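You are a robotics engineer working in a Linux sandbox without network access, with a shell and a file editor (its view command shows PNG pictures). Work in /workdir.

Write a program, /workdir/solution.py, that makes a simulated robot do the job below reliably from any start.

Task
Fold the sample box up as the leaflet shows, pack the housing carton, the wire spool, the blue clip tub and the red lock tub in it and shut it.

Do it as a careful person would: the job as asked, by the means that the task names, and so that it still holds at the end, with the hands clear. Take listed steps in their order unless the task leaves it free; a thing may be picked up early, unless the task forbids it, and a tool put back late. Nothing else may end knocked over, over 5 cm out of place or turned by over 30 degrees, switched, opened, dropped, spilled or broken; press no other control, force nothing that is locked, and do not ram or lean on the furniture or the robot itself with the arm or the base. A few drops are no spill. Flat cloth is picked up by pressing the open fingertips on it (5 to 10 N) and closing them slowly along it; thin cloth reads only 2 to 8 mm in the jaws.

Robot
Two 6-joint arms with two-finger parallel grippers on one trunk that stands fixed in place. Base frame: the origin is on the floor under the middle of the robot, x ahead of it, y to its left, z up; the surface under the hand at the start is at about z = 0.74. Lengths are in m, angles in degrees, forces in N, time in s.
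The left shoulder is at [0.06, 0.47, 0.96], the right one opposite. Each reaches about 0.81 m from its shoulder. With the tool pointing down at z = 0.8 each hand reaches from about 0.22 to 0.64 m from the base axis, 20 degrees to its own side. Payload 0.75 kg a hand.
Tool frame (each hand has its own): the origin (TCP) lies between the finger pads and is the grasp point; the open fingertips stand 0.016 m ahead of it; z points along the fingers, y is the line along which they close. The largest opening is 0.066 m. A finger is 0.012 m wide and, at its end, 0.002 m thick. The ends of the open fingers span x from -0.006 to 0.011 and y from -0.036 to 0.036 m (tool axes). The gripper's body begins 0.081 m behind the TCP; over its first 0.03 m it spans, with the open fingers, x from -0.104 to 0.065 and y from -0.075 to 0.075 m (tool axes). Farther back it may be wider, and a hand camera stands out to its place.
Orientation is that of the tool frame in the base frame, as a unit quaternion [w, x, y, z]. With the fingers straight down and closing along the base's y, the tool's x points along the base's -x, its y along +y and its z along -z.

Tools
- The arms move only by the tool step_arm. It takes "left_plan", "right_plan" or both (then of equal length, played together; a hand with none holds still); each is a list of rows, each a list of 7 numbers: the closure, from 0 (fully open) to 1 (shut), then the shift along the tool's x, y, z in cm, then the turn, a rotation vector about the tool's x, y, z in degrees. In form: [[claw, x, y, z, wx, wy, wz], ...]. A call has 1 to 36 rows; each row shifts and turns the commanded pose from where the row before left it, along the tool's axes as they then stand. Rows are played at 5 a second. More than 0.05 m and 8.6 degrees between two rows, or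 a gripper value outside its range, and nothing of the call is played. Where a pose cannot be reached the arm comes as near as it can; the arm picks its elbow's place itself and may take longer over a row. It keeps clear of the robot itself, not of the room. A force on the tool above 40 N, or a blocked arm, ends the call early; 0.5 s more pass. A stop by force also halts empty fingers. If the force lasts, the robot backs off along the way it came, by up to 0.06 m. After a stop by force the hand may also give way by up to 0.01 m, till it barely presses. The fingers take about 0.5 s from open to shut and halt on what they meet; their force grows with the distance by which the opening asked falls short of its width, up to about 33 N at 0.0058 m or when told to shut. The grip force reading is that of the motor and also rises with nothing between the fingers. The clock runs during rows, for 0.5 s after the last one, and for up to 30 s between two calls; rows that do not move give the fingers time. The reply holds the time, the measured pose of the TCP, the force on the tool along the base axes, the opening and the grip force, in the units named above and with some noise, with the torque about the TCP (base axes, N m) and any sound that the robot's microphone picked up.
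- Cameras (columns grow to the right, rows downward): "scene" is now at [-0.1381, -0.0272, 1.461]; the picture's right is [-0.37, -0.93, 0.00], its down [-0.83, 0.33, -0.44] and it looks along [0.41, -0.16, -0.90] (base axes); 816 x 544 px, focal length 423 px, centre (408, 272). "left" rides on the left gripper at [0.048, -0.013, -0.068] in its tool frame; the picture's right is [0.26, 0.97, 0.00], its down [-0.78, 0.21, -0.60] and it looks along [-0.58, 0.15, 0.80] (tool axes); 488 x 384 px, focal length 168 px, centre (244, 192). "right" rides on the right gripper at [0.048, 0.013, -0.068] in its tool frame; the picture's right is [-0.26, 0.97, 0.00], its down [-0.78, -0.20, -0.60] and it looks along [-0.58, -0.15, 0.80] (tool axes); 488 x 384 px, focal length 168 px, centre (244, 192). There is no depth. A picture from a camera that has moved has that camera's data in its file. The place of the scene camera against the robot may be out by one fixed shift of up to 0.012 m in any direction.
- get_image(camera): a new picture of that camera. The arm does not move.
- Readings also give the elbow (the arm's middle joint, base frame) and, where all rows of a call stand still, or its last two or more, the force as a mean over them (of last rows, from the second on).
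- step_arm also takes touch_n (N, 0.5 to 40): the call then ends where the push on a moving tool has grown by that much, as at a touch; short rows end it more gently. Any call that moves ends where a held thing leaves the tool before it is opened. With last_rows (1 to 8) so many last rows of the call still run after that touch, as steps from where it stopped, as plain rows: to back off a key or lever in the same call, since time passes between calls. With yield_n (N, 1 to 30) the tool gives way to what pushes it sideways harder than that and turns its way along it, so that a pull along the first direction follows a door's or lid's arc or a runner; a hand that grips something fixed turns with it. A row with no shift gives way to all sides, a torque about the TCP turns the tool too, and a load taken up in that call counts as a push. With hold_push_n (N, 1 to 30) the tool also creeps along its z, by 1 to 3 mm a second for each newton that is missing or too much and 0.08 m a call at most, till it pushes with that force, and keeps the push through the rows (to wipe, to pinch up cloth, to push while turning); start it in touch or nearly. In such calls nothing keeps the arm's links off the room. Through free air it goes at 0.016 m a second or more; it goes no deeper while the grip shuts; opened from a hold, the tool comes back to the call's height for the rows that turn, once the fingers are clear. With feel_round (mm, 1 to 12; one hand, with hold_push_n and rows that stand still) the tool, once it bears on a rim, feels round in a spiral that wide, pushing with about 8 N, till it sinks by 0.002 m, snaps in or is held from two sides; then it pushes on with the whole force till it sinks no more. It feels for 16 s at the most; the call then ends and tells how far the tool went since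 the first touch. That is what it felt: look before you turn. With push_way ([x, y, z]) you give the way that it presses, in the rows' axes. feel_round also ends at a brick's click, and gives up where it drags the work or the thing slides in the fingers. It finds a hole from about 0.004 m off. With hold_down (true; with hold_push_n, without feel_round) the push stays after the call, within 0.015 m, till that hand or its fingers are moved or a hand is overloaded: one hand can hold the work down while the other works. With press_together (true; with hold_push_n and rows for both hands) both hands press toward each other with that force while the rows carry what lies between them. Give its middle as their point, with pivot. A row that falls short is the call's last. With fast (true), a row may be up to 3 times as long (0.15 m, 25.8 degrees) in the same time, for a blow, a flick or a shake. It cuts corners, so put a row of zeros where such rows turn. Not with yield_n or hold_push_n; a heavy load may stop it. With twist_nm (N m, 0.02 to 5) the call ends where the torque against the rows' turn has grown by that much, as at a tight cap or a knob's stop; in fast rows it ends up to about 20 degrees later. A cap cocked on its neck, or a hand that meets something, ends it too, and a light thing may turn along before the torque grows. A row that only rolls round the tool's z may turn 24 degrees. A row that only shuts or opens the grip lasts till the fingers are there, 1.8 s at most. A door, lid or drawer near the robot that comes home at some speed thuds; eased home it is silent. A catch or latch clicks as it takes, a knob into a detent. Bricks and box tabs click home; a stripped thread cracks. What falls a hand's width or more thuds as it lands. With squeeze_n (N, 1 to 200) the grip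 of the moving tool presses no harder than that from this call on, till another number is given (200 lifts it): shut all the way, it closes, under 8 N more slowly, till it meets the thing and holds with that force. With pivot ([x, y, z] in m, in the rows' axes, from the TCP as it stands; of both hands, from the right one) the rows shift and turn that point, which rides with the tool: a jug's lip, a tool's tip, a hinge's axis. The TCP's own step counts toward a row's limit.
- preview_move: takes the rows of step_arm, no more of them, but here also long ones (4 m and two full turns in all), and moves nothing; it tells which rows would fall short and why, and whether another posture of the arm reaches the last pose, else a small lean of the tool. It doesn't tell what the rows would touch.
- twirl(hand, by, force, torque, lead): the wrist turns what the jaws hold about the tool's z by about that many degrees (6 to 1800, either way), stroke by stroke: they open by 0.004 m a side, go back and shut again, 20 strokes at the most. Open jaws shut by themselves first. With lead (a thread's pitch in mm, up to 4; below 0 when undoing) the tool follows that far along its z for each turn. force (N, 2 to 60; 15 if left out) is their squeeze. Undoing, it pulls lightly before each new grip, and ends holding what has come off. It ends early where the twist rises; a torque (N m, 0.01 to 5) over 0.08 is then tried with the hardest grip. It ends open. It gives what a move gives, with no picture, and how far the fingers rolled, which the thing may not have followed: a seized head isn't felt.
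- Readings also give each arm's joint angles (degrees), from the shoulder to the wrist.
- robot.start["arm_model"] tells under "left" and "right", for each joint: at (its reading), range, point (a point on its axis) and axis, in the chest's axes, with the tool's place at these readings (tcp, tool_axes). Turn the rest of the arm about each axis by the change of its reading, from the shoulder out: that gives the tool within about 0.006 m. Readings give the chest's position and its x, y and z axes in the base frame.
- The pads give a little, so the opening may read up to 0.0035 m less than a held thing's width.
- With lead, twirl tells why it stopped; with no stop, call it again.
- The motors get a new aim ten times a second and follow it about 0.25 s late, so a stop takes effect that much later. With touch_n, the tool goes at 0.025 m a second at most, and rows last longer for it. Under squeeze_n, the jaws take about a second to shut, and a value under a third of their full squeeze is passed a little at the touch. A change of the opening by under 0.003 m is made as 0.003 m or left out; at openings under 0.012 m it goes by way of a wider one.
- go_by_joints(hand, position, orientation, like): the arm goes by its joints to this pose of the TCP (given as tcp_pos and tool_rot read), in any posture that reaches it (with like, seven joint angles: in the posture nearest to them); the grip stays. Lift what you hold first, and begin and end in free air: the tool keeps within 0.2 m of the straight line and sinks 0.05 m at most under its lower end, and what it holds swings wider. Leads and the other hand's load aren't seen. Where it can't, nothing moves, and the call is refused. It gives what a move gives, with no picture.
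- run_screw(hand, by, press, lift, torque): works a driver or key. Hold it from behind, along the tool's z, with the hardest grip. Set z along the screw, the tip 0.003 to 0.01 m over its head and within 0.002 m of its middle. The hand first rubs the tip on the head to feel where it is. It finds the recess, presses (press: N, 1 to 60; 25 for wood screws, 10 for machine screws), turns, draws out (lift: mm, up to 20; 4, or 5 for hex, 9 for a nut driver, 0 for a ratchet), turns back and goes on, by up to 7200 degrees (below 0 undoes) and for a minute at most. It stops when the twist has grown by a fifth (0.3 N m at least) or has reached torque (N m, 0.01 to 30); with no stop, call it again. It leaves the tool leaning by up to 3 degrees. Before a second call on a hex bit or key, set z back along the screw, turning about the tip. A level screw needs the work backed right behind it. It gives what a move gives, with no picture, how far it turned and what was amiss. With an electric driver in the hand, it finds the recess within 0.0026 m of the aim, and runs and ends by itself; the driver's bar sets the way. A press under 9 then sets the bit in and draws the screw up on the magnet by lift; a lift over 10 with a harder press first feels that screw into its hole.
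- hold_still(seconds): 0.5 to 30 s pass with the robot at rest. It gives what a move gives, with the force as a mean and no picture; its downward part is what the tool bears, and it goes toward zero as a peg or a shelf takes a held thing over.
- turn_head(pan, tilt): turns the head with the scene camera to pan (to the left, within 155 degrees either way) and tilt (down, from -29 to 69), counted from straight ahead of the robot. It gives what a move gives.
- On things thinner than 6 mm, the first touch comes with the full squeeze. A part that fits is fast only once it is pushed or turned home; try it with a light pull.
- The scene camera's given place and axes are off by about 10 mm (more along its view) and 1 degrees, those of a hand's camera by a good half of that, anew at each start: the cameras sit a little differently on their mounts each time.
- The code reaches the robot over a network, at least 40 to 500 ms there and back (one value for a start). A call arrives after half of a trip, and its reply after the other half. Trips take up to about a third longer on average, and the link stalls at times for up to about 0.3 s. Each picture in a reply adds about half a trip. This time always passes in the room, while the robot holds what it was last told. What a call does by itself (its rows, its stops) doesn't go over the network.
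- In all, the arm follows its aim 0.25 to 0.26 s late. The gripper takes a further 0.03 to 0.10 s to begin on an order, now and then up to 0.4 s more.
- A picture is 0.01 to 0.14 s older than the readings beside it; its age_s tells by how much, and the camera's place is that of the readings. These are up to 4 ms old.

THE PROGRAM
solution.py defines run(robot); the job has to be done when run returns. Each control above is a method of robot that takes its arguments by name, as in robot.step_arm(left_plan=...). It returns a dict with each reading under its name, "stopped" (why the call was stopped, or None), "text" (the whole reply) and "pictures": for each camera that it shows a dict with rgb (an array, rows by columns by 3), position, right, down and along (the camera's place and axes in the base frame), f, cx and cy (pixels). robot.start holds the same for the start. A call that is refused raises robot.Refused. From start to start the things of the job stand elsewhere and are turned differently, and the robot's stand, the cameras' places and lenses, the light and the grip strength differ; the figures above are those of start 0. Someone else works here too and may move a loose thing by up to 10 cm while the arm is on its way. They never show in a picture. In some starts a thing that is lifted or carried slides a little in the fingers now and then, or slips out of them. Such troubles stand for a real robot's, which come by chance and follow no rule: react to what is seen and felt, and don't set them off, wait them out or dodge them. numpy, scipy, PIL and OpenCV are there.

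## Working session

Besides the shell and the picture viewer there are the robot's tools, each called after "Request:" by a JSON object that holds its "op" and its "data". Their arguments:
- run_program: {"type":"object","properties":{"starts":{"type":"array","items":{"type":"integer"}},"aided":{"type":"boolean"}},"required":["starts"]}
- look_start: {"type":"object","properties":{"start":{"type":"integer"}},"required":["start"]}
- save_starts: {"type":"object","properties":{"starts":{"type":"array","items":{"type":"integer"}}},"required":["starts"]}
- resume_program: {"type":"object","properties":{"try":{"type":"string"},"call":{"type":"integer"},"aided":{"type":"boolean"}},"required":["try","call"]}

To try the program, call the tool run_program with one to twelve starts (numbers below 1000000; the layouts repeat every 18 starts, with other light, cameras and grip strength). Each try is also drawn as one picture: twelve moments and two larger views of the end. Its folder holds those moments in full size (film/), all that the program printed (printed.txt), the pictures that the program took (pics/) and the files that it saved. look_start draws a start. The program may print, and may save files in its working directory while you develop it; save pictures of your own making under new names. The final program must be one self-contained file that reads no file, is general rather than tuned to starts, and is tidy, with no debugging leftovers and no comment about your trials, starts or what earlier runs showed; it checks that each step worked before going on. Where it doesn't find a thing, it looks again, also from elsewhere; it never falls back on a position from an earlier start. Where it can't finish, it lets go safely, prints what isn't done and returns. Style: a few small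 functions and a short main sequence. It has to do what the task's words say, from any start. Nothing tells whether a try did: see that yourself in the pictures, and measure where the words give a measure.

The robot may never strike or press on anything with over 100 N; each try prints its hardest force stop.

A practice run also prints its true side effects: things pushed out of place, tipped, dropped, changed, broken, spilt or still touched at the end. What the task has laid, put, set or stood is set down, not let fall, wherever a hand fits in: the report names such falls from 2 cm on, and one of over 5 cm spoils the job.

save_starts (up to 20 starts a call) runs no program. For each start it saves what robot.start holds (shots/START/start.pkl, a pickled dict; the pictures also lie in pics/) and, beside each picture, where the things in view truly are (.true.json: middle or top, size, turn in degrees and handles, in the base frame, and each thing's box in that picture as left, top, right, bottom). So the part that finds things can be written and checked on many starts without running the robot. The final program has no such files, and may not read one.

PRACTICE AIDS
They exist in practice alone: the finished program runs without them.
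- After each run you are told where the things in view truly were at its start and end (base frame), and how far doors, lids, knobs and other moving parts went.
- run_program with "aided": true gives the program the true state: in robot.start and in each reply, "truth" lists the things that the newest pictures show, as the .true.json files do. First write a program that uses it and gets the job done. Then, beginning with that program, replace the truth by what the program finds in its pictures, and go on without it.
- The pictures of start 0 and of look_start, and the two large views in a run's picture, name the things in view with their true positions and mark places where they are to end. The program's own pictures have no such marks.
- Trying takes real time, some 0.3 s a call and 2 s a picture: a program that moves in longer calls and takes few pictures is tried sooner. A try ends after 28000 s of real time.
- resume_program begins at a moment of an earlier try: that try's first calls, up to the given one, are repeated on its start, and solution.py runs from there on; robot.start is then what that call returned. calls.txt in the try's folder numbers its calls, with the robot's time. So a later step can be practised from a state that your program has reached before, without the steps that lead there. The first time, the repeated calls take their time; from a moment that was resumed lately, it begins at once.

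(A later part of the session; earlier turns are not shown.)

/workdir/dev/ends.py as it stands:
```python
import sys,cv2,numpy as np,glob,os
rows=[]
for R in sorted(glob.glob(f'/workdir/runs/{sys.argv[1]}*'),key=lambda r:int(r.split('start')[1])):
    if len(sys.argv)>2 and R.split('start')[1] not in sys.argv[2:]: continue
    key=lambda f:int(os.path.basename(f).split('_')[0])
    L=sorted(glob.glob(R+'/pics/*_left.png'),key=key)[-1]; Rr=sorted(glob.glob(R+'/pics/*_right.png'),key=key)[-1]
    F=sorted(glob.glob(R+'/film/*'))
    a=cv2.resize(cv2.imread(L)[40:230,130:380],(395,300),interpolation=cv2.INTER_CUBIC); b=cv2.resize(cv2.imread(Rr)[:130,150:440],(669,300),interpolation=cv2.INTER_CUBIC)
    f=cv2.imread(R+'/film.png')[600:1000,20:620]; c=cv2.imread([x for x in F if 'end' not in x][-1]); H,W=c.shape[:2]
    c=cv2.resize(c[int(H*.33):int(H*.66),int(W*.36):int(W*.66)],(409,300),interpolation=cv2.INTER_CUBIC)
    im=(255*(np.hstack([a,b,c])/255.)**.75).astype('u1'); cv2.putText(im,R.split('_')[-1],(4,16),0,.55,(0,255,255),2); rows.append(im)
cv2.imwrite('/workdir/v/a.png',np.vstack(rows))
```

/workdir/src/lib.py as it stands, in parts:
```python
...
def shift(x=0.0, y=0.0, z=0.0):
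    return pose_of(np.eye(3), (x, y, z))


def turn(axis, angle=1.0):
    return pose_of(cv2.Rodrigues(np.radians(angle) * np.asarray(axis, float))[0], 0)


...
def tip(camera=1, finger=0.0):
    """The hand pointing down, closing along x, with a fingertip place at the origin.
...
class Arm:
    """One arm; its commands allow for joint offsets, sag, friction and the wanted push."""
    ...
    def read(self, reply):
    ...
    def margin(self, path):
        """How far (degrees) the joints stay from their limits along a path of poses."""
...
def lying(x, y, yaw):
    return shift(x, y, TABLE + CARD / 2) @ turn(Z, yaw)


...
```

Request:
{"op": "run_program", "data": {"starts": [4215,4308,4402,4517,4615,4710]}}

```text
start 4215: the program ran to its end; ended at 874 s after 389 calls; force stops 0; side effects: none; picture: runs/097_start4215/film.png
truly, at the start (base frame, m): sample box middle [0.35, -0.116, 0.741], turned -158.0 degrees; housing carton middle [0.304, 0.216, 0.751], turned 91.0 degrees; sample box inside top [0.351, -0.117, 0.743], turned -158.0 degrees; wire spool middle [0.548, 0.074, 0.751], turned 131.0 degrees; blue clip tub middle [0.396, 0.13, 0.751], turned -26.0 degrees; red lock tub middle [0.436, 0.231, 0.751], turned -134.0 degrees; sample box front wall middle [0.311, -0.018, 0.741], turned to -0.0 degrees (shut 90.0, open 0.0); sample box wall top middle [0.301, 0.007, 0.741], turned to -0.0 degrees (shut 90.0, open 0.0); black lead plug middle [0.467, 0.306, 0.746], turned -90.0 degrees; sample box inner wall middle [0.291, 0.031, 0.741], turned to 0.0 degrees (shut 90.0, open 0.0); black lead plug middle [0.467, 0.352, 0.746], turned -90.0 degrees; sample box left front ear middle [0.412, 0.025, 0.741], turned to -0.0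 degrees (shut 90.0, open 0.0); sample box left side middle [0.453, -0.075, 0.741], turned to 0.0 degrees (shut 90.0, open 0.0); red lead plug middle [0.467, 0.404, 0.746], turned -90.0 degrees; black test lead middle [0.348, 0.329, 0.743]; sample box right front ear middle [0.208, -0.057, 0.741], turned to -0.0 degrees (shut 90.0, open 0.0)
truly, at the end (base frame, m): sample box middle [0.339, -0.026, 0.741], turned 176.0 degrees; housing carton middle [0.367, -0.057, 0.754], turned 86.0 degrees; sample box inside top [0.339, -0.028, 0.743], turned 176.0 degrees; wire spool middle [0.303, -0.051, 0.754], turned 76.0 degrees; blue clip tub middle [0.371, 0.004, 0.754], turned -74.0 degrees; red lock tub middle [0.308, 0.01, 0.754], turned 164.0 degrees; red test lead middle [0.348, 0.427, 0.743]; black test lead middle [0.348, 0.329, 0.743]; red lead plug middle [0.467, 0.404, 0.746], turned -90.0 degrees; red lead plug middle [0.467, 0.45, 0.746], turned -90.0 degrees; black lead plug middle [0.467, 0.352, 0.746], turned -90.0 degrees; green lead plug middle [0.467, 0.502, 0.746], turned -90.0 degrees; black lead plug middle [0.467, 0.306, 0.746], turned -90.0 degrees; orange t-shirt middle [0.411, -0.649, 0.77], its own corners (two of the hem, then the upper outer ends) [[0.357, -0.667, 0.741], [0.369, -0.604, 0.741], [0.399, -0.552, 0.741], [0.457, -0.67, 0.745]], the middle of its top edge [0.4, -0.596, 0.771], 21% lying open; sample box right back ear middle [0.273, -0.1, 0.765], turned to 89.4 degrees (shut 90.0, open 0.0)
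truly, parts that move: sample box front wall turns from 90 (shut) to 0 (open) degrees: -0 at the start, -4.3 to 91.1 on the way, 89.4 at the end; sample box wall top turns from 90 (shut) to 0 (open) degrees: -0 at the start, -0.4 to 97.5 on the way, 88.7 at the end; sample box inner wall turns from 90 (shut) to 0 (open) degrees: 0 at the start, 0 to 109.8 on the way, 90.8 at the end; sample box left front ear turns from 90 (shut) to 0 (open) degrees: -0 at the start, -13.6 to 142.1 on the way, 89.6 at the end; sample box left side turns from 90 (shut) to 0 (open) degrees: 0 at the start, 0 to 142.7 on the way, 89.2 at the end; sample box right front ear turns from 90 (shut) to 0 (open) degrees: -0 at the start, -23.3 to 145.1 on the way, 89.6 at the end; sample box right side turns from 90 (shut) to 0 (open) degrees: 0 at the start, 0 to 146.5 on the way, 89.2 at the end; sample box back wall turns from 90 (shut) to 0 (open) degrees: -0 at the start, -3.5 to 90.8 on the way, 87.3 at the end
The box is folded, packed and shut.

start 4308: the program ran to its end; ended at 871 s after 388 calls; force stops 0; side effects: none; picture: runs/097_start4308/film.png
truly, at the start (base frame, m): sample box middle [0.395, -0.155, 0.741], turned -153.0 degrees; housing carton middle [0.492, 0.177, 0.751], turned -29.0 degrees; sample box inside top [0.396, -0.156, 0.743], turned -153.0 degrees; wire spool middle [0.499, 0.044, 0.751], turned -35.0 degrees; blue clip tub middle [0.578, 0.235, 0.751], turned -132.0 degrees; red lock tub middle [0.326, 0.135, 0.751], turned -49.0 degrees; sample box front wall middle [0.348, -0.061, 0.741], turned to -0.0 degrees (shut 90.0, open 0.0); sample box right front ear middle [0.249, -0.108, 0.741], turned to -0.0 degrees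 (shut 90.0, open 0.0); sample box wall top middle [0.336, -0.037, 0.741], turned to -0.0 degrees (shut 90.0, open 0.0); sample box right side middle [0.296, -0.204, 0.741], turned to 0.0 degrees (shut 90.0, open 0.0); black test lead middle [0.398, 0.379, 0.743]; sample box inner wall middle [0.324, -0.013, 0.741], turned to 0.0 degrees (shut 90.0, open 0.0); black lead plug middle [0.517, 0.356, 0.746], turned -90.0 degrees; sample box left front ear middle [0.445, -0.01, 0.741], turned to -0.0 degrees (shut 90.0, open 0.0); sample box left side middle [0.494, -0.106, 0.741], turned to 0.0 degrees (shut 90.0, open 0.0); sample box back wall middle [0.442, -0.249, 0.741], turned to -0.0 degrees (shut 90.0, open 0.0)
truly, at the end (base frame, m): sample box middle [0.335, -0.027, 0.741], turned 179.0 degrees; housing carton middle [0.363, -0.065, 0.754], turned -91.0 degrees; sample box inside top [0.335, -0.029, 0.743], turned 179.0 degrees; wire spool middle [0.301, -0.062, 0.754], turned -81.0 degrees; blue clip tub middle [0.366, 0.001, 0.754], turned 163.0 degrees; red lock tub middle [0.302, 0.003, 0.754], turned -88.0 degrees; black test lead middle [0.398, 0.379, 0.743]; red test lead middle [0.398, 0.477, 0.743]; orange t-shirt middle [0.461, -0.599, 0.77], its own corners (two of the hem, then the upper outer ends) [[0.407, -0.617, 0.741], [0.419, -0.554, 0.741], [0.448, -0.503, 0.741], [0.507, -0.621, 0.745]], the middle of its top edge [0.45, -0.546, 0.771], 21% lying open; black lead plug middle [0.517, 0.402, 0.746], turned -90.0 degrees; red lead plug middle [0.517, 0.454, 0.746], turned -90.0 degrees; black lead plug middle [0.517, 0.356, 0.746], turned -90.0 degrees; red lead plug middle [0.517, 0.5, 0.746], turned -90.0 degrees; sample box right back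 ear middle [0.273, -0.104, 0.765], turned to 89.4 degrees (shut 90.0, open 0.0); sample box back wall middle [0.333, -0.11, 0.765], turned to 87.3 degrees (shut 90.0, open 0.0)
truly, parts that move: sample box front wall turns from 90 (shut) to 0 (open) degrees: -0 at the start, -3.8 to 91 on the way, 89.4 at the end; sample box right front ear turns from 90 (shut) to 0 (open) degrees: -0 at the start, -22.3 to 145 on the way, 89.6 at the end; sample box wall top turns from 90 (shut) to 0 (open) degrees: -0 at the start, -0.4 to 97.3 on the way, 89.7 at the end; sample box right side turns from 90 (shut) to 0 (open) degrees: 0 at the start, 0 to 146.2 on the way, 89.2 at the end; sample box inner wall turns from 90 (shut) to 0 (open) degrees: 0 at the start, 0 to 109 on the way, 89.5 at the end; sample box left front ear turns from 90 (shut) to 0 (open) degrees: -0 at the start, -12.7 to 142.9 on the way, 89.6 at the end; sample box left side turns from 90 (shut) to 0 (open) degrees: 0 at the start, 0 to 142.3 on the way, 89.2 at the end; sample box back wall turns from 90 (shut) to 0 (open) degrees: -0 at the start, -2.8 to 90.7 on the way, 87.3 at the end
The box is folded, packed and shut.

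start 4402: the program ran to its end; ended at 924 s after 411 calls; force stops 0; side effects: none; picture: runs/097_start4402/film.png
truly, at the start (base frame, m): sample box middle [0.303, -0.068, 0.741], turned -159.0 degrees; housing carton middle [0.568, 0.179, 0.751], turned 14.0 degrees; sample box inside top [0.303, -0.069, 0.743], turned -159.0 degrees; wire spool middle [0.273, 0.174, 0.751], turned 24.0 degrees; blue clip tub middle [0.471, 0.086, 0.751], turned -83.0 degrees; red lock tub middle [0.412, 0.159, 0.751], turned 79.0 degrees; black lead plug middle [0.417, 0.306, 0.746], turned -90.0 degrees; black lead plug middle [0.417, 0.352, 0.746], turned -90.0 degrees; black test lead middle [0.298, 0.329, 0.743]; red lead plug middle [0.417, 0.404, 0.746], turned -90.0 degrees; red lead plug middle [0.417, 0.45, 0.746], turned -90.0 degrees; red test lead middle [0.298, 0.427, 0.743]; sample box left front ear middle [0.366, 0.072, 0.741], turned to -0.0 degrees (shut 90.0, open 0.0); sample box right side middle [0.2, -0.108, 0.741], turned to 0.0 degrees (shut 90.0, open 0.0); sample box front wall middle [0.264, 0.03, 0.741], turned to -0.0 degrees (shut 90.0, open 0.0); sample box back wall middle [0.341, -0.166, 0.741], turned to -0.0 degrees (shut 90.0, open 0.0)
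truly, at the end (base frame, m): sample box middle [0.338, -0.012, 0.741], turned 179.0 degrees; housing carton middle [0.367, -0.051, 0.754], turned -93.0 degrees; sample box inside top [0.338, -0.014, 0.743], turned 179.0 degrees; wire spool middle [0.303, -0.047, 0.754], turned 8.0 degrees; blue clip tub middle [0.368, 0.014, 0.754], turned -132.0 degrees; red lock tub middle [0.306, 0.016, 0.754], turned 30.0 degrees; red test lead middle [0.298, 0.427, 0.743]; black test lead middle [0.298, 0.329, 0.743]; red lead plug middle [0.417, 0.404, 0.746], turned -90.0 degrees; red lead plug middle [0.417, 0.45, 0.746], turned -90.0 degrees; black lead plug middle [0.417, 0.352, 0.746], turned -90.0 degrees; green lead plug middle [0.417, 0.502, 0.746], turned -90.0 degrees; black lead plug middle [0.417, 0.306, 0.746], turned -90.0 degrees; orange t-shirt middle [0.361, -0.649, 0.77], its own corners (two of the hem, then the upper outer ends) [[0.307, -0.667, 0.741], [0.319, -0.604, 0.741], [0.349, -0.552, 0.741], [0.407, -0.67, 0.745]], the middle of its top edge [0.35, -0.596, 0.771], 21% lying open
truly, parts that move: sample box left front ear turns from 90 (shut) to 0 (open) degrees: -0 at the start, -9.6 to 143.7 on the way, 89.6 at the end; sample box right side turns from 90 (shut) to 0 (open) degrees: 0 at the start, 0 to 145.4 on the way, 89.6 at the end; sample box front wall turns from 90 (shut) to 0 (open) degrees: -0 at the start, -2.1 to 91.1 on the way, 89.4 at the end; sample box back wall turns from 90 (shut) to 0 (open) degrees: -0 at the start, -1.7 to 90.8 on the way, 87.7 at the end; sample box left side turns from 90 (shut) to 0 (open) degrees: 0 at the start, 0 to 140.9 on the way, 89.6 at the end; sample box wall top turns from 90 (shut) to 0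 (open) degrees: -0 at the start, -0.3 to 97.6 on the way, 89.5 at the end; sample box right front ear turns from 90 (shut) to 0 (open) degrees: -0 at the start, -20.4 to 146.1 on the way, 89.6 at the end; sample box right back ear turns from 90 (shut) to 0 (open) degrees: 0 at the start, -20.7 to 157.8 on the way, 89.6 at the end
Trouble: the hand missed the blue clip tub
The box is folded, packed and shut.

start 4517: the program ran to its end; ended at 933 s after 375 calls; force stops 0; side effects: none; picture: runs/097_start4517/film.png
truly, at the start (base frame, m): sample box middle [0.405, -0.088, 0.741], turned -167.0 degrees; housing carton middle [0.526, 0.156, 0.751], turned 97.0 degrees; sample box inside top [0.406, -0.089, 0.743], turned -167.0 degrees; wire spool middle [0.641, 0.203, 0.751], turned 96.0 degrees; blue clip tub middle [0.338, 0.178, 0.751], turned 103.0 degrees; red lock tub middle [0.302, 0.339, 0.751], turned -3.0 degrees; sample box front wall middle [0.381, 0.015, 0.741], turned to -0.0 degrees (shut 90.0, open 0.0); sample box right side middle [0.298, -0.113, 0.741], turned to 0.0 degrees (shut 90.0, open 0.0); sample box right front ear middle [0.274, -0.009, 0.741], turned to -0.0 degrees (shut 90.0, open 0.0); sample box wall top middle [0.375, 0.041, 0.741], turned to -0.0 degrees (shut 90.0, open 0.0); sample box inner wall middle [0.369, 0.067, 0.741], turned to 0.0 degrees (shut 90.0, open 0.0); sample box back wall middle [0.43, -0.19, 0.741], turned to -0.0 degrees (shut 90.0, open 0.0); sample box left side middle [0.513, -0.062, 0.741], turned to 0.0 degrees (shut 90.0, open 0.0); sample box right back ear middle [0.323, -0.215, 0.741], turned to 0.0 degrees (shut 90.0, open 0.0); sample box left front ear middle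 [0.488, 0.042, 0.741], turned to -0.0 degrees (shut 90.0, open 0.0); sample box left back ear middle [0.537, -0.164, 0.741], turned to 0.0 degrees (shut 90.0, open 0.0)
truly, at the end (base frame, m): sample box middle [0.345, -0.025, 0.741], turned 177.0 degrees; housing carton middle [0.371, -0.059, 0.754], turned 86.0 degrees; sample box inside top [0.345, -0.026, 0.743], turned 177.0 degrees; wire spool middle [0.308, -0.057, 0.754], turned 26.0 degrees; blue clip tub middle [0.378, 0.002, 0.754], turned 53.0 degrees; red lock tub middle [0.315, 0.004, 0.754], turned -68.0 degrees; black test lead middle [0.348, 0.429, 0.743]; red test lead middle [0.348, 0.527, 0.743]; orange t-shirt middle [0.411, -0.549, 0.77], its own corners (two of the hem, then the upper outer ends) [[0.357, -0.567, 0.741], [0.369, -0.504, 0.741], [0.399, -0.452, 0.741], [0.457, -0.57, 0.745]], the middle of its top edge [0.4, -0.496, 0.771], 21% lying open; black lead plug middle [0.467, 0.406, 0.746], turned -90.0 degrees; black lead plug middle [0.467, 0.452, 0.746], turned -90.0 degrees; red lead plug middle [0.467, 0.504, 0.746], turned -90.0 degrees; red lead plug middle [0.467, 0.55, 0.746], turned -90.0 degrees; sample box right back ear middle [0.28, -0.099, 0.765], turned to 89.4 degrees (shut 90.0, open 0.0); green lead plug middle [0.467, 0.602, 0.746], turned -90.0 degrees; sample box back wall middle [0.34, -0.107, 0.765], turned to 87.3 degrees (shut 90.0, open 0.0)
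truly, parts that move: sample box front wall turns from 90 (shut) to 0 (open) degrees: -0 at the start, -1.6 to 90.8 on the way, 89.4 at the end; sample box right side turns from 90 (shut) to 0 (open) degrees: 0 at the start, 0 to 146.5 on the way, 89.2 at the end; sample box right front ear turns from 90 (shut) to 0 (open) degrees: -0 at the start, -23.2 to 145.4 on the way, 89.6 at the end; sample box wall top turns from 90 (shut) to 0 (open) degrees: -0 at the start, -0.3 to 97.7 on the way, 88.5 at the end; sample box inner wall turns from 90 (shut) to 0 (open) degrees: 0 at the start, 0 to 108.8 on the way, 90.7 at the end; sample box back wall turns from 90 (shut) to 0 (open) degrees: -0 at the start, -3.4 to 90.9 on the way, 87.3 at the end; sample box left side turns from 90 (shut) to 0 (open) degrees: 0 at the start, 0 to 141.9 on the way, 89.2 at the end; sample box right back ear turns from 90 (shut) to 0 (open) degrees: 0 at the start, -23.6 to 156.5 on the way, 89.4 at the end
The box is folded, packed and shut.

start 4615: the program ran to its end; ended at 897 s after 406 calls; force stops 0; side effects: none; picture: runs/097_start4615/film.png
truly, at the start (base frame, m): sample box middle [0.517, -0.185, 0.741], turned -180.0 degrees; housing carton middle [0.325, -0.167, 0.751], turned 40.0 degrees; sample box inside top [0.517, -0.187, 0.743], turned -180.0 degrees; wire spool middle [0.434, 0.085, 0.751], turned 129.0 degrees; blue clip tub middle [0.531, 0.151, 0.751], turned 6.0 degrees; red lock tub middle [0.447, 0.165, 0.751], turned 1.0 degrees; sample box right side middle [0.406, -0.186, 0.741], turned to 0.0 degrees (shut 90.0, open 0.0); sample box right back ear middle [0.407, -0.29, 0.741], turned to 0.0 degrees (shut 90.0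, open 0.0); sample box right front ear middle [0.406, -0.078, 0.741], turned to -0.0 degrees (shut 90.0, open 0.0); sample box right lid wing middle [0.417, -0.394, 0.741], turned to 0.0 degrees (shut 90.0, open 0.0); sample box back wall middle [0.517, -0.29, 0.741], turned to -0.0 degrees (shut 90.0, open 0.0); black test lead middle [0.348, 0.329, 0.743]; black lead plug middle [0.467, 0.306, 0.746], turned -90.0 degrees; sample box front wall middle [0.516, -0.08, 0.741], turned to -0.0 degrees (shut 90.0, open 0.0); sample box lid middle [0.517, -0.39, 0.741], turned to 0.0 degrees (shut 90.0, open 0.0); sample box wall top middle [0.516, -0.053, 0.741], turned to -0.0 degrees (shut 90.0, open 0.0)
truly, at the end (base frame, m): sample box middle [0.34, -0.02, 0.741], turned 177.0 degrees; housing carton middle [0.371, 0.01, 0.754], turned 89.0 degrees; sample box inside top [0.34, -0.022, 0.743], turned 177.0 degrees; wire spool middle [0.37, -0.056, 0.754], turned 79.0 degrees; blue clip tub middle [0.305, -0.053, 0.754], turned -51.0 degrees; red lock tub middle [0.309, 0.009, 0.754], turned -54.0 degrees; red test lead middle [0.348, 0.427, 0.743]; black test lead middle [0.348, 0.329, 0.743]; red lead plug middle [0.467, 0.404, 0.746], turned -90.0 degrees; red lead plug middle [0.467, 0.45, 0.746], turned -90.0 degrees; black lead plug middle [0.467, 0.352, 0.746], turned -90.0 degrees; green lead plug middle [0.467, 0.502, 0.746], turned -90.0 degrees; black lead plug middle [0.467, 0.306, 0.746], turned -90.0 degrees; orange t-shirt middle [0.411, -0.649, 0.77], its own corners (two of the hem, then the upper outer ends) [[0.357, -0.667, 0.741], [0.369, -0.604, 0.741], [0.399, -0.552, 0.741], [0.457, -0.67, 0.745]], the middle of its top edge [0.4, -0.596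, 0.771], 21% lying open; sample box right back ear middle [0.276, -0.096, 0.765], turned to 89.6 degrees (shut 90.0, open 0.0)
truly, parts that move: sample box right side turns from 90 (shut) to 0 (open) degrees: 0 at the start, 0 to 145.7 on the way, 89.6 at the end; sample box right back ear turns from 90 (shut) to 0 (open) degrees: 0 at the start, -21.4 to 156.6 on the way, 89.6 at the end; sample box right front ear turns from 90 (shut) to 0 (open) degrees: -0 at the start, -21 to 145.3 on the way, 89.6 at the end; sample box right lid wing turns from 90 (shut) to 0 (open) degrees: 0 at the start, 0 to 149.1 on the way, 88.1 at the end; sample box back wall turns from 90 (shut) to 0 (open) degrees: -0 at the start, -2.8 to 90.7 on the way, 87.4 at the end; sample box front wall turns from 90 (shut) to 0 (open) degrees: -0 at the start, -2.3 to 90.9 on the way, 89.4 at the end; sample box lid turns from 90 (shut) to 0 (open) degrees: 0 at the start, -6.9 to 93.9 on the way, 93.9 at the end; sample box wall top turns from 90 (shut) to 0 (open) degrees: -0 at the start, -0.3 to 97.3 on the way, 88.8 at the end
The box is folded, packed and shut.

start 4710: the program ran to its end; ended at 865 s after 387 calls; force stops 0; side effects: none; picture: runs/097_start4710/film.png
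truly, at the start (base frame, m): sample box middle [0.366, -0.006, 0.741], turned -179.0 degrees; housing carton middle [0.53, 0.3, 0.751], turned 135.0 degrees; sample box inside top [0.366, -0.008, 0.743], turned -179.0 degrees; wire spool middle [0.487, 0.207, 0.751], turned -156.0 degrees; blue clip tub middle [0.384, 0.23, 0.751], turned -55.0 degrees; red lock tub middle [0.291, 0.22, 0.751], turned -56.0 degrees; sample box back wall middle [0.368, -0.111, 0.741], turned to -0.0 degrees (shut 90.0, open 0.0); sample box right side middle [0.256, -0.009, 0.741], turned to 0.0 degrees (shut 90.0, open 0.0); sample box right back ear middle [0.259, -0.113, 0.741], turned to 0.0 degrees (shut 90.0, open 0.0); sample box left side middle [0.476, -0.003, 0.741], turned to 0.0 degrees (shut 90.0, open 0.0); sample box left back ear middle [0.478, -0.108, 0.741], turned to 0.0 degrees (shut 90.0, open 0.0); sample box front wall middle [0.363, 0.099, 0.741], turned to -0.0 degrees (shut 90.0, open 0.0); sample box lid middle [0.371, -0.211, 0.741], turned to 0.0 degrees (shut 90.0, open 0.0); sample box wall top middle [0.363, 0.126, 0.741], turned to -0.0 degrees (shut 90.0, open 0.0); sample box right front ear middle [0.253, 0.099, 0.741], turned to -0.0 degrees (shut 90.0, open 0.0); sample box right lid wing middle [0.271, -0.217, 0.741], turned to 0.0 degrees (shut 90.0, open 0.0)
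truly, at the end (base frame, m): sample box middle [0.345, -0.018, 0.741], turned 179.0 degrees; housing carton middle [0.375, -0.052, 0.754], turned 90.0 degrees; sample box inside top [0.345, -0.02, 0.743], turned 179.0 degrees; wire spool middle [0.311, -0.048, 0.754], turned 149.0 degrees; blue clip tub middle [0.378, 0.013, 0.754], turned -111.0 degrees; red lock tub middle [0.313, 0.011, 0.754], turned -101.0 degrees; black test lead middle [0.298, 0.429, 0.743]; orange t-shirt middle [0.361, -0.549, 0.77], its own corners (two of the hem, then the upper outer ends) [[0.307, -0.567, 0.741], [0.319, -0.504, 0.741], [0.348, -0.453, 0.741], [0.407, -0.571, 0.745]], the middle of its top edge [0.35, -0.496, 0.771], 21% lying open; red test lead middle [0.298, 0.527, 0.743]; black lead plug middle [0.417, 0.406, 0.746], turned -90.0 degrees; black lead plug middle [0.417, 0.452, 0.746], turned -90.0 degrees; red lead plug middle [0.417, 0.504, 0.746], turned -90.0 degrees; red lead plug middle [0.417, 0.55, 0.746], turned -90.0 degrees; green lead plug middle [0.417, 0.602, 0.746], turned -90.0 degrees; sample box right back ear middle [0.284, -0.096, 0.765], turned to 89.5 degrees (shut 90.0, open 0.0)
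truly, parts that move: sample box back wall turns from 90 (shut) to 0 (open) degrees: -0 at the start, -4.1 to 90.6 on the way, 87.5 at the end; sample box right side turns from 90 (shut) to 0 (open) degrees: 0 at the start, 0 to 147 on the way, 89.7 at the end; sample box right back ear turns from 90 (shut) to 0 (open) degrees: 0 at the start, -24.9 to 156.5 on the way, 89.5 at the end; sample box left side turns from 90 (shut) to 0 (open) degrees: 0 at the start, 0 to 142.3 on the way, 89.7 at the end; sample box left back ear turns from 90 (shut) to 0 (open) degrees: 0 at the start, -12.9 to 154.2 on the way, 89.5 at the end; sample box front wall turns from 90 (shut) to 0 (open) degrees: -0 at the start, -2 to 91 on the way, 89.4 at the end; sample box lid turns from 90 (shut) to 0 (open) degrees: 0 at the start, -10.8 to 95 on the way, 95 at the end; sample box wall top turns from 90 (shut) to 0 (open) degrees: -0 at the start, -0.3 to 97.6 on the way, 89.9 at the end
The box is folded, packed and shut.
```

```bash
cd /workdir; python3 dev/ends.py 097; grep -h " shut l " runs/07[5-9]*/out.txt runs/08*/out.txt runs/09*/out.txt 2>/dev/null | cut -c1-110 | tail -20; grep -n -A6 "^def tip" src/a_base.py
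```

```text
403 shut l -3,75,117 e -0,-0,-1 g60/0 F8 lid=93 flap=87 ws@=367,-64,3
363 shut l -3,44,116 e -1,1,-3 g60/0 F8 back=50
388 shut l -1,73,115 e -1,1,-3 g60/0 F8 lid=93 flap=87
387 shut l 7,72,116 e 1,1,-2 g60/0 F7 lid=93 flap=87
393 shut l -0,73,115 e 1,1,-3 g60/0 F7 lid=93 ws@=306,2,3 rlt@=299,-62,3
398 shut l -3,72,115 e -1,0,-4 g60/0 F8 lid=93 flap=87
414 shut l 3,74,115 e -1,1,-3 g60/0 F9 lid=93 flap=87 @=346,-18,-1 hc@=374,-53,3
446 shut l -5,68,118 e -1,0,-0 g60/0 F6 lid=93 flap=87
348 shut l -3,73,117 e -1,1,-1 g60/0 F8 lid=93 flap=87
385 shut l 1,74,118 e 1,0,-1 g60/0 F7 lid=93 flap=87
402 shut l 1,66,118 e -0,-0,-1 g60/0 F8 
409 shut l -4,72,115 e -1,1,-3 g60/0 F7 
426 shut l 7,67,114 e 0,0,-4 g60/0 F7 
38 shut l -2,68,117 e 0,0,-2 g60/0 F7 lid=93 flap=87
87:def tip(camera=1, finger=0.0):
88-    """The hand pointing down, closing along x, with a fingertip place at the origin.
89-
90-    camera: the side (+y or -y) its camera is on; finger: that place's x from the jaws' middle.
91-    """
92-    axes = np.c_[camera * Y, camera * X, -Z]
93-    return shift(-finger) @ pose_of(axes, 0) @ shift(-3.4, 0, -16)
```

View /workdir/v/a.png

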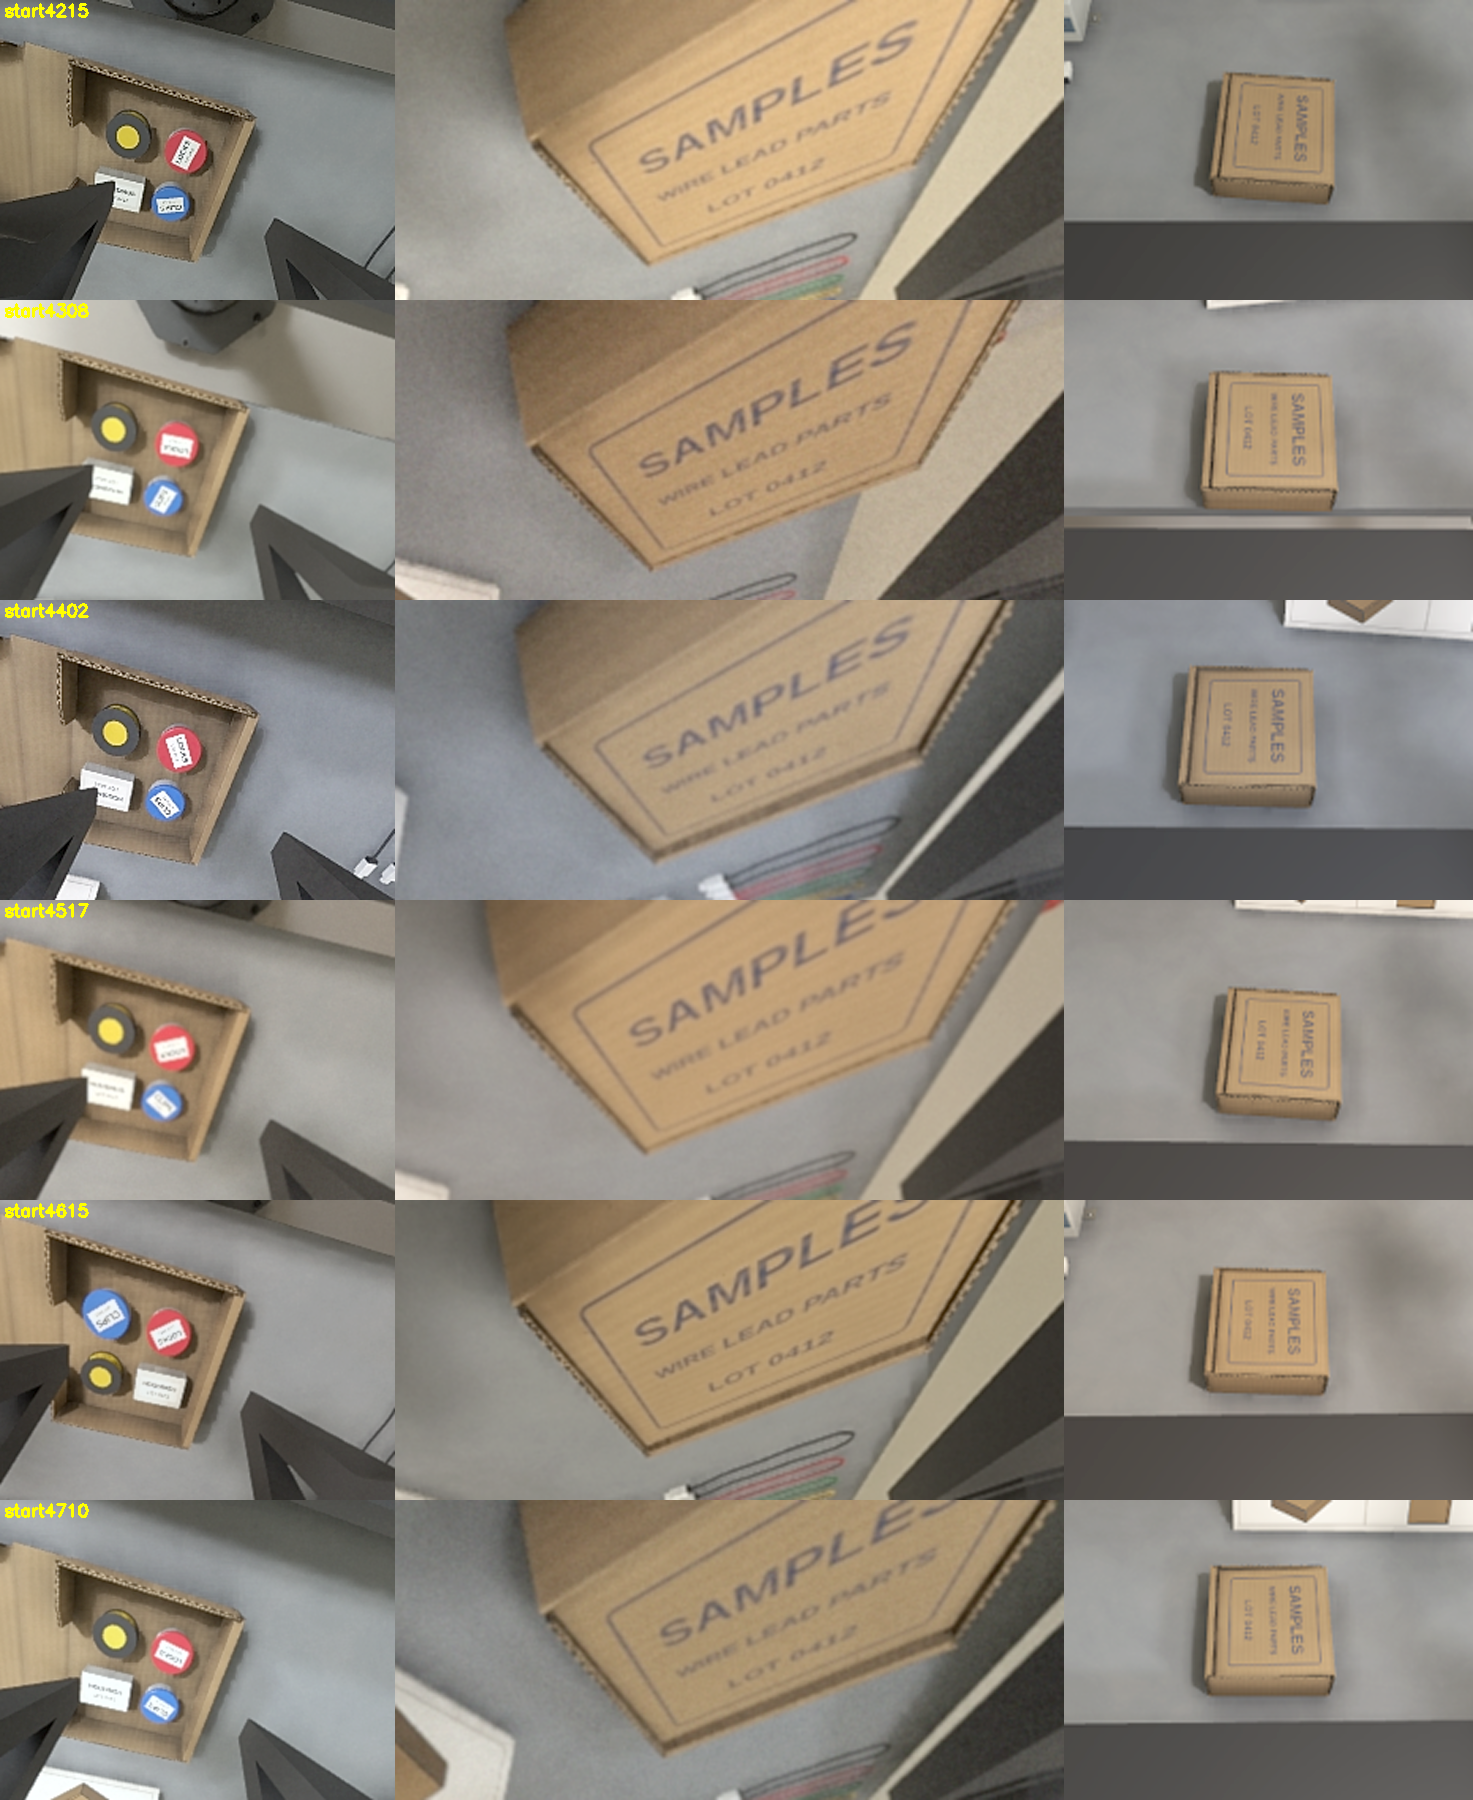

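```bash
cd /workdir && for f in $(grep -l " shut l " runs/07[5-9]*/out.txt runs/09*/out.txt); do echo $f $(grep -h "seam = " $(dirname $f)/lib_copy.txt 2>/dev/null | cut -c9-) '|' $(grep -h " shut l " $f | tail -1 | cut -c1-70); done
```

```text
runs/075_start13/out.txt seam = self.box.pose @ shift(0, 70, 48.5) @ turn(Z, 90) @ tip() | 403 shut l -3,75,117 e -0,-0,-1 g60/0 F8 lid=93 flap=87 ws@=367,-64,3
runs/075_start14/out.txt seam = self.box.pose @ shift(0, 70, 48.5) @ turn(Z, 90) @ tip() | 363 shut l -3,44,116 e -1,1,-3 g60/0 F8 back=50
runs/076_start14/out.txt seam = self.box.pose @ shift(0, 70, 48.5) @ turn(Z, 90) @ tip() | 388 shut l -1,73,115 e -1,1,-3 g60/0 F8 lid=93 flap=87
runs/076_start20/out.txt seam = self.box.pose @ shift(0, 70, 48.5) @ turn(Z, 90) @ tip() | 387 shut l 7,72,116 e 1,1,-2 g60/0 F7 lid=93 flap=87
runs/076_start7/out.txt seam = self.box.pose @ shift(0, 70, 48.5) @ turn(Z, 90) @ tip() | 393 shut l -0,73,115 e 1,1,-3 g60/0 F7 lid=93 ws@=306,2,3 rlt@=299,-62
runs/077_start0/out.txt seam = self.box.pose @ shift(0, 70, 48.5) @ turn(Z, 90) @ tip() | 398 shut l -3,72,115 e -1,0,-4 g60/0 F8 lid=93 flap=87
runs/077_start16/out.txt seam = self.box.pose @ shift(0, 70, 48.5) @ turn(Z, 90) @ tip() | 414 shut l 3,74,115 e -1,1,-3 g60/0 F9 lid=93 flap=87 @=346,-18,-1 hc@
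runs/077_start27/out.txt seam = self.box.pose @ shift(0, 70, 48.5) @ turn(Z, 90) @ tip() | 446 shut l -5,68,118 e -1,0,-0 g60/0 F6 lid=93 flap=87
runs/077_start8/out.txt seam = self.box.pose @ shift(0, 70, 48.5) @ turn(Z, 90) @ tip() | 348 shut l -3,73,117 e -1,1,-1 g60/0 F8 lid=93 flap=87
runs/078_start1/out.txt seam = self.box.pose @ shift(0, 70, 48.5) @ turn(Z, 90) @ tip() | 402 shut l 1,66,118 e -0,-0,-1 g60/0 F8
runs/078_start15/out.txt seam = self.box.pose @ shift(0, 70, 48.5) @ turn(Z, 90) @ tip() | 426 shut l 7,67,114 e 0,0,-4 g60/0 F7
runs/093_start2510/out.txt | 38 shut l -2,68,117 e 0,0,-2 g60/0 F7 lid=93 flap=87
```

```bash
cd /workdir && for f in $(grep -l " shut l " runs/07[5-9]*/out.txt runs/09*/out.txt); do echo $f; grep -h "push_lid r\| shut l \| fit r" $f | tail -4 | sed 's/[a-z]*@=[^ ]*//g' | cut -c1-100; done; cat > /tmp/t3.py <<'E'
exec(open('/tmp/t.py').read().split("print(np.deg")[0])
l=Arm('left',st)
for x,y,a in [(338,-30,0),(320,-10,8),(320,-50,-8),(358,-10,8),(358,-50,-8),(400,10,-8)]:
    b=lying(x,y,a); print([round(l.margin([shift(z=z)@b@shift(0,70,48.5)@turn(Z,t)@tip() for z in (70,0)])) for t in (90,0)])
E
python3 /tmp/t3.py
```

```text
runs/075_start13/out.txt
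396 push_lid r -0,-22,56 e 1,1,1 g0/22 F8 back=88 lid=84 flap=92   
398 push_lid r -2,-21,66 e -1,0,-1 g0/22 F9 lid=89 flap=90
403 shut l -3,75,117 e -0,-0,-1 g60/0 F8 lid=93 flap=87 
407 fit r s0.86 -5.3,4.1,-0.4 -0.1,0.0,0.7 ns=95/89 nbe=83/89
runs/075_start14/out.txt
391 fit r s0.86 -1.7,2.2,0.0 -0.0,-0.0,0.1 ns=94/89
396 fit r s0.52 -1.5,1.2,-0.7 -0.0,0.1,0.7 back=38/29
403 fit r s0.68 -2.5,-18.8,-0.0 0.0,0.0,0.5 lid=53/48
408 fit r s0.67 -1.6,-1.1,-0.5 0.0,0.1,-0.5 lid=53/48
runs/076_start14/out.txt
381 push_lid r 1,-26,54 e 1,-1,-1 g0/22 F9 back=87 lid=86 flap=91 
383 push_lid r 0,-25,66 e -1,0,-0 g0/22 F9 fbe=89 lid=89 flap=89   
388 shut l -1,73,115 e -1,1,-3 g60/0 F8 lid=93 flap=87
392 fit r s0.91 -2.5,3.3,0.2 -0.0,0.0,0.5 ns=94/89
runs/076_start20/out.txt
380 push_lid r 8,-27,54 e 2,-2,-1 g0/24 F10 back=87 lid=86 flap=91     
382 push_lid r 7,-25,67 e -0,1,0 g0/25 F7 lid=90 flap=89
387 shut l 7,72,116 e 1,1,-2 g60/0 F7 lid=93 flap=87
391 fit r s0.67 4.8,1.8,0.4 0.1,0.1,0.8 ns=94/89
runs/076_start7/out.txt
386 push_lid r -0,-24,56 e 1,0,-0 g0/26 F7 lid=84 flap=93
388 push_lid r -2,-24,66 e -1,-0,-0 g0/26 F10 back=87 lid=91 flap=88
393 shut l -0,73,115 e 1,1,-3 g60/0 F7 lid=93  
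397 fit r s0.86 -3.8,2.7,-0.4 -0.1,0.0,-0.1 ns=94/89 nw=95/88
runs/077_start0/out.txt
391 push_lid r -0,-26,55 e 1,-1,-1 g0/26 F8 back=87 lid=85 flap=92
393 push_lid r -1,-26,65 e 1,-1,-2 g0/26 F9 lid=91 flap=89
398 shut l -3,72,115 e -1,0,-4 g60/0 F8 lid=93 flap=87
402 fit r s0.87 -4.7,4.1,-0.0 0.0,-0.1,0.1 ns=94/89
runs/077_start16/out.txt
407 push_lid r 3,-24,55 e 1,0,-1 g0/20 F10 back=88 lid=86 flap=92
409 push_lid r 1,-24,66 e -1,1,-1 g0/21 F8 lid=88   
414 shut l 3,74,115 e -1,1,-3 g60/0 F9 lid=93 flap=87  
418 fit r s0.71 2.7,2.5,-0.4 -0.0,-0.1,-0.7 nw=93/88
runs/077_start27/out.txt
439 push_lid r -4,-28,55 e 1,-0,-1 g0/19 F9 back=88 lid=85 flap=92   
441 push_lid r -6,-28,66 e -1,0,-0 g0/19 F8 lid=89 flap=90 
446 shut l -5,68,118 e -1,0,-0 g60/0 F6 lid=93 flap=87
450 fit r s0.92 -5.6,1.5,0.3 0.0,0.1,0.0 ns=95/89 nw=94/88
runs/077_start8/out.txt
358 fit r s0.04 -9.4,9.1,-0.1 -0.0,-0.0,-33.1 ns=96/89 lid=78/93
362 fit r s0.15 -1.7,-30.4,0.2 0.1,-0.0,-68.3 ns=96/89 lid=76/93
366 fit r s0.66 8.1,-4.5,-0.5 -0.0,0.1,-89.8 ns=98/89 front=94/89 flap=41/87
374 fit r s0.79 7.0,-0.6,-0.3 0.0,0.1,-89.8 ns=103/89 front=99/89 back=92/87 flap=42/87
runs/078_start1/out.txt
389 fit r s0.73 -0.8,3.7,-1.3 -0.2,-0.1,0.4 ns=94/89
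395 fit r s0.84 10.0,5.5,-0.4 -0.1,0.0,0.6 ns=99/89 back=94/87 flap=11/87
402 shut l 1,66,118 e -0,-0,-1 g60/0 F8 
406 fit r s0.60 -3.1,0.7,-0.1 0.0,0.1,1.8 ns=100/90
runs/078_start15/out.txt
413 fit r s0.71 -2.3,0.7,0.5 0.2,-0.0,-0.0
419 fit r s0.82 10.4,0.1,-0.0 0.0,-0.0,0.0 ns=98/89 flap=29/87
426 shut l 7,67,114 e 0,0,-4 g60/0 F7 
430 fit r s0.78 -2.1,-0.8,-0.1 0.0,0.1,0.0 ns=101/89 front=85/89
runs/093_start2510/out.txt
31 push_lid r -0,-29,55 e 1,-1,-0 g0/26 F8 back=87 lid=85 flap=92
33 push_lid r -3,-29,66 e -2,-1,-1 g0/26 F8 lid=90 flap=89  
38 shut l -2,68,117 e 0,0,-2 g60/0 F7 lid=93 flap=87
42 fit r s0.73 -3.4,-1.1,-0.7 -0.0,-0.1,0.1 ns=93/89 ffe=90/0 nfe=90/0
[28, 27]
[33, 33]
[25, 25]
[30, 29]
[21, 21]
[25, 25]
```

Request:
{"op": "save_starts", "data": {"starts": [4710,3518,3411,4615,4308]}}

```text
shots/4710: start.pkl, pics/000_scene.true.json, pics/000_right.true.json, pics/000_left.true.json
shots/3518: start.pkl, pics/000_scene.true.json, pics/000_right.true.json, pics/000_left.true.json
shots/3411: start.pkl, pics/000_scene.true.json, pics/000_right.true.json, pics/000_left.true.json
shots/4615: start.pkl, pics/000_scene.true.json, pics/000_right.true.json, pics/000_left.true.json
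shots/4308: start.pkl, pics/000_scene.true.json, pics/000_right.true.json, pics/000_left.true.json
```

```bash
cd /workdir && nproc; python3 - <<'E'
import cv2,numpy as np
ims=[cv2.imread(f'/workdir/v/ends{r}.png')[:,395:1064] for r in ('085','090')]
print([i.shape for i in ims])
cv2.imwrite('/workdir/v/a.png',cv2.resize(np.hstack(ims),None,fx=.6,fy=.6,interpolation=cv2.INTER_AREA))
E
```

```text
2
[(1800, 669, 3), (1800, 669, 3)]
```

View /workdir/v/a.png

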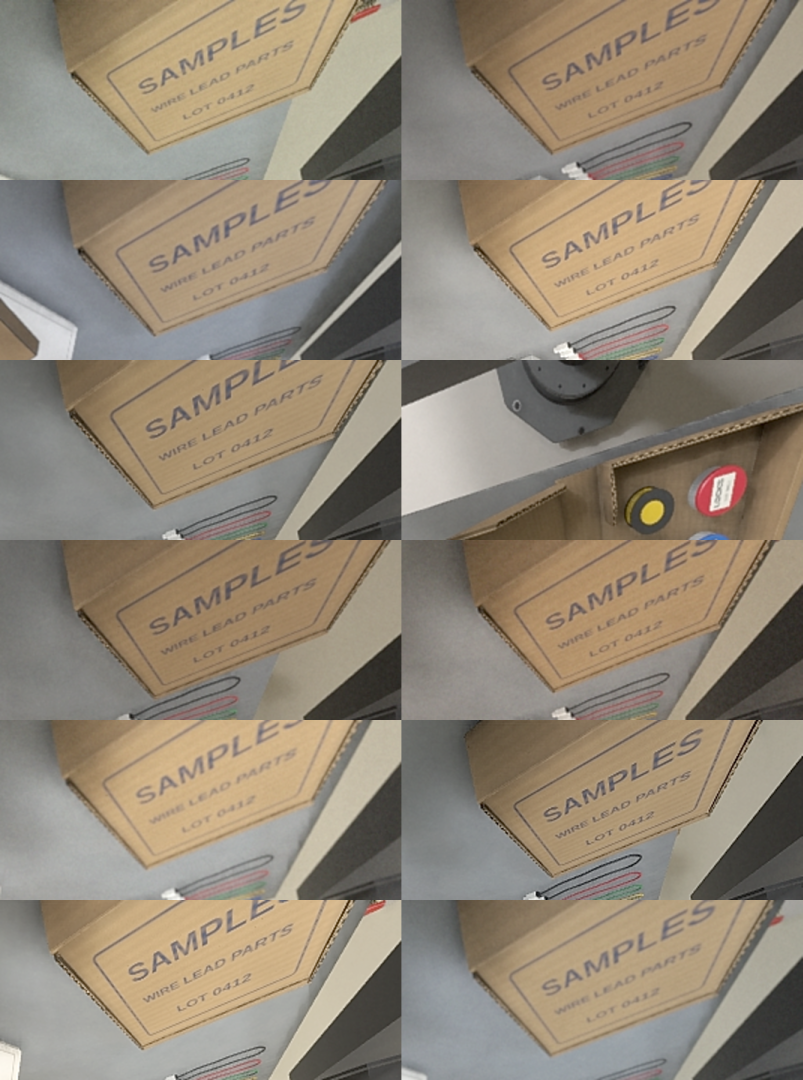

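```bash
cd /workdir && export OMP_NUM_THREADS=1; f(){ python3 dev/replay2.py $1_start$2 $2 370 2>&1 | grep -E "'shut'|^end" | sed "s/'f[sfb].*'back'/ back/" | cut -c1-170 | sed "s/^/$2 /"; }; (f 097 4710; f 097 4615) > /tmp/a.txt & (f 097 4308; f 094 3518) > /tmp/b.txt; wait; cat /tmp/a.txt /tmp/b.txt
```

```text
4710 409 ['see', 'inspect', 'shut'] True 0.85 [343.8 -30.8 741.4] [ 0.1 -0.  -1.7] { back: 11, 'lid': -2, 'flap': 69, 'fw': 87, 'nw': 93}
4710 431 ['shut', 'attempt', '<module>'] True 0.64 [338.9 -20.6 742.3] [ 0.2 -0.  -1.2] { back: 89, 'lid': 93, 'flap': 88, 'fw': 87, 'nw': 93}
4615 428 ['see', 'inspect', 'shut'] True 0.88 [339.2 -29.3 741.6] [-0.   0.  -2.3] { back: 13, 'lid': -2, 'flap': 67, 'fw': 86, 'nw': 94}
4615 450 ['shut', 'attempt', '<module>'] True 0.85 [335.1 -23.6 741.3] [-0.   0.1 -2. ] { back: 96, 'lid': 83, 'flap': 88, 'fw': 86, 'nw': 94}
4308 410 ['see', 'inspect', 'shut'] True 0.84 [335.1 -29.6 741.5] [-0.   0.  -1.2] { back: 14, 'lid': -2, 'flap': 69, 'fw': 85, 'nw': 88}
4308 432 ['shut', 'attempt', '<module>'] True 0.66 [333.9 -25.5 741.9] [ 0.1  0.  -0.7] { back: 88, 'lid': 92, 'flap': 88, 'fw': 85, 'nw': 88}
3518 end AssertionError(('/workdir/runs/094_start3518/pics/064_right.png', 'scene'))
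```

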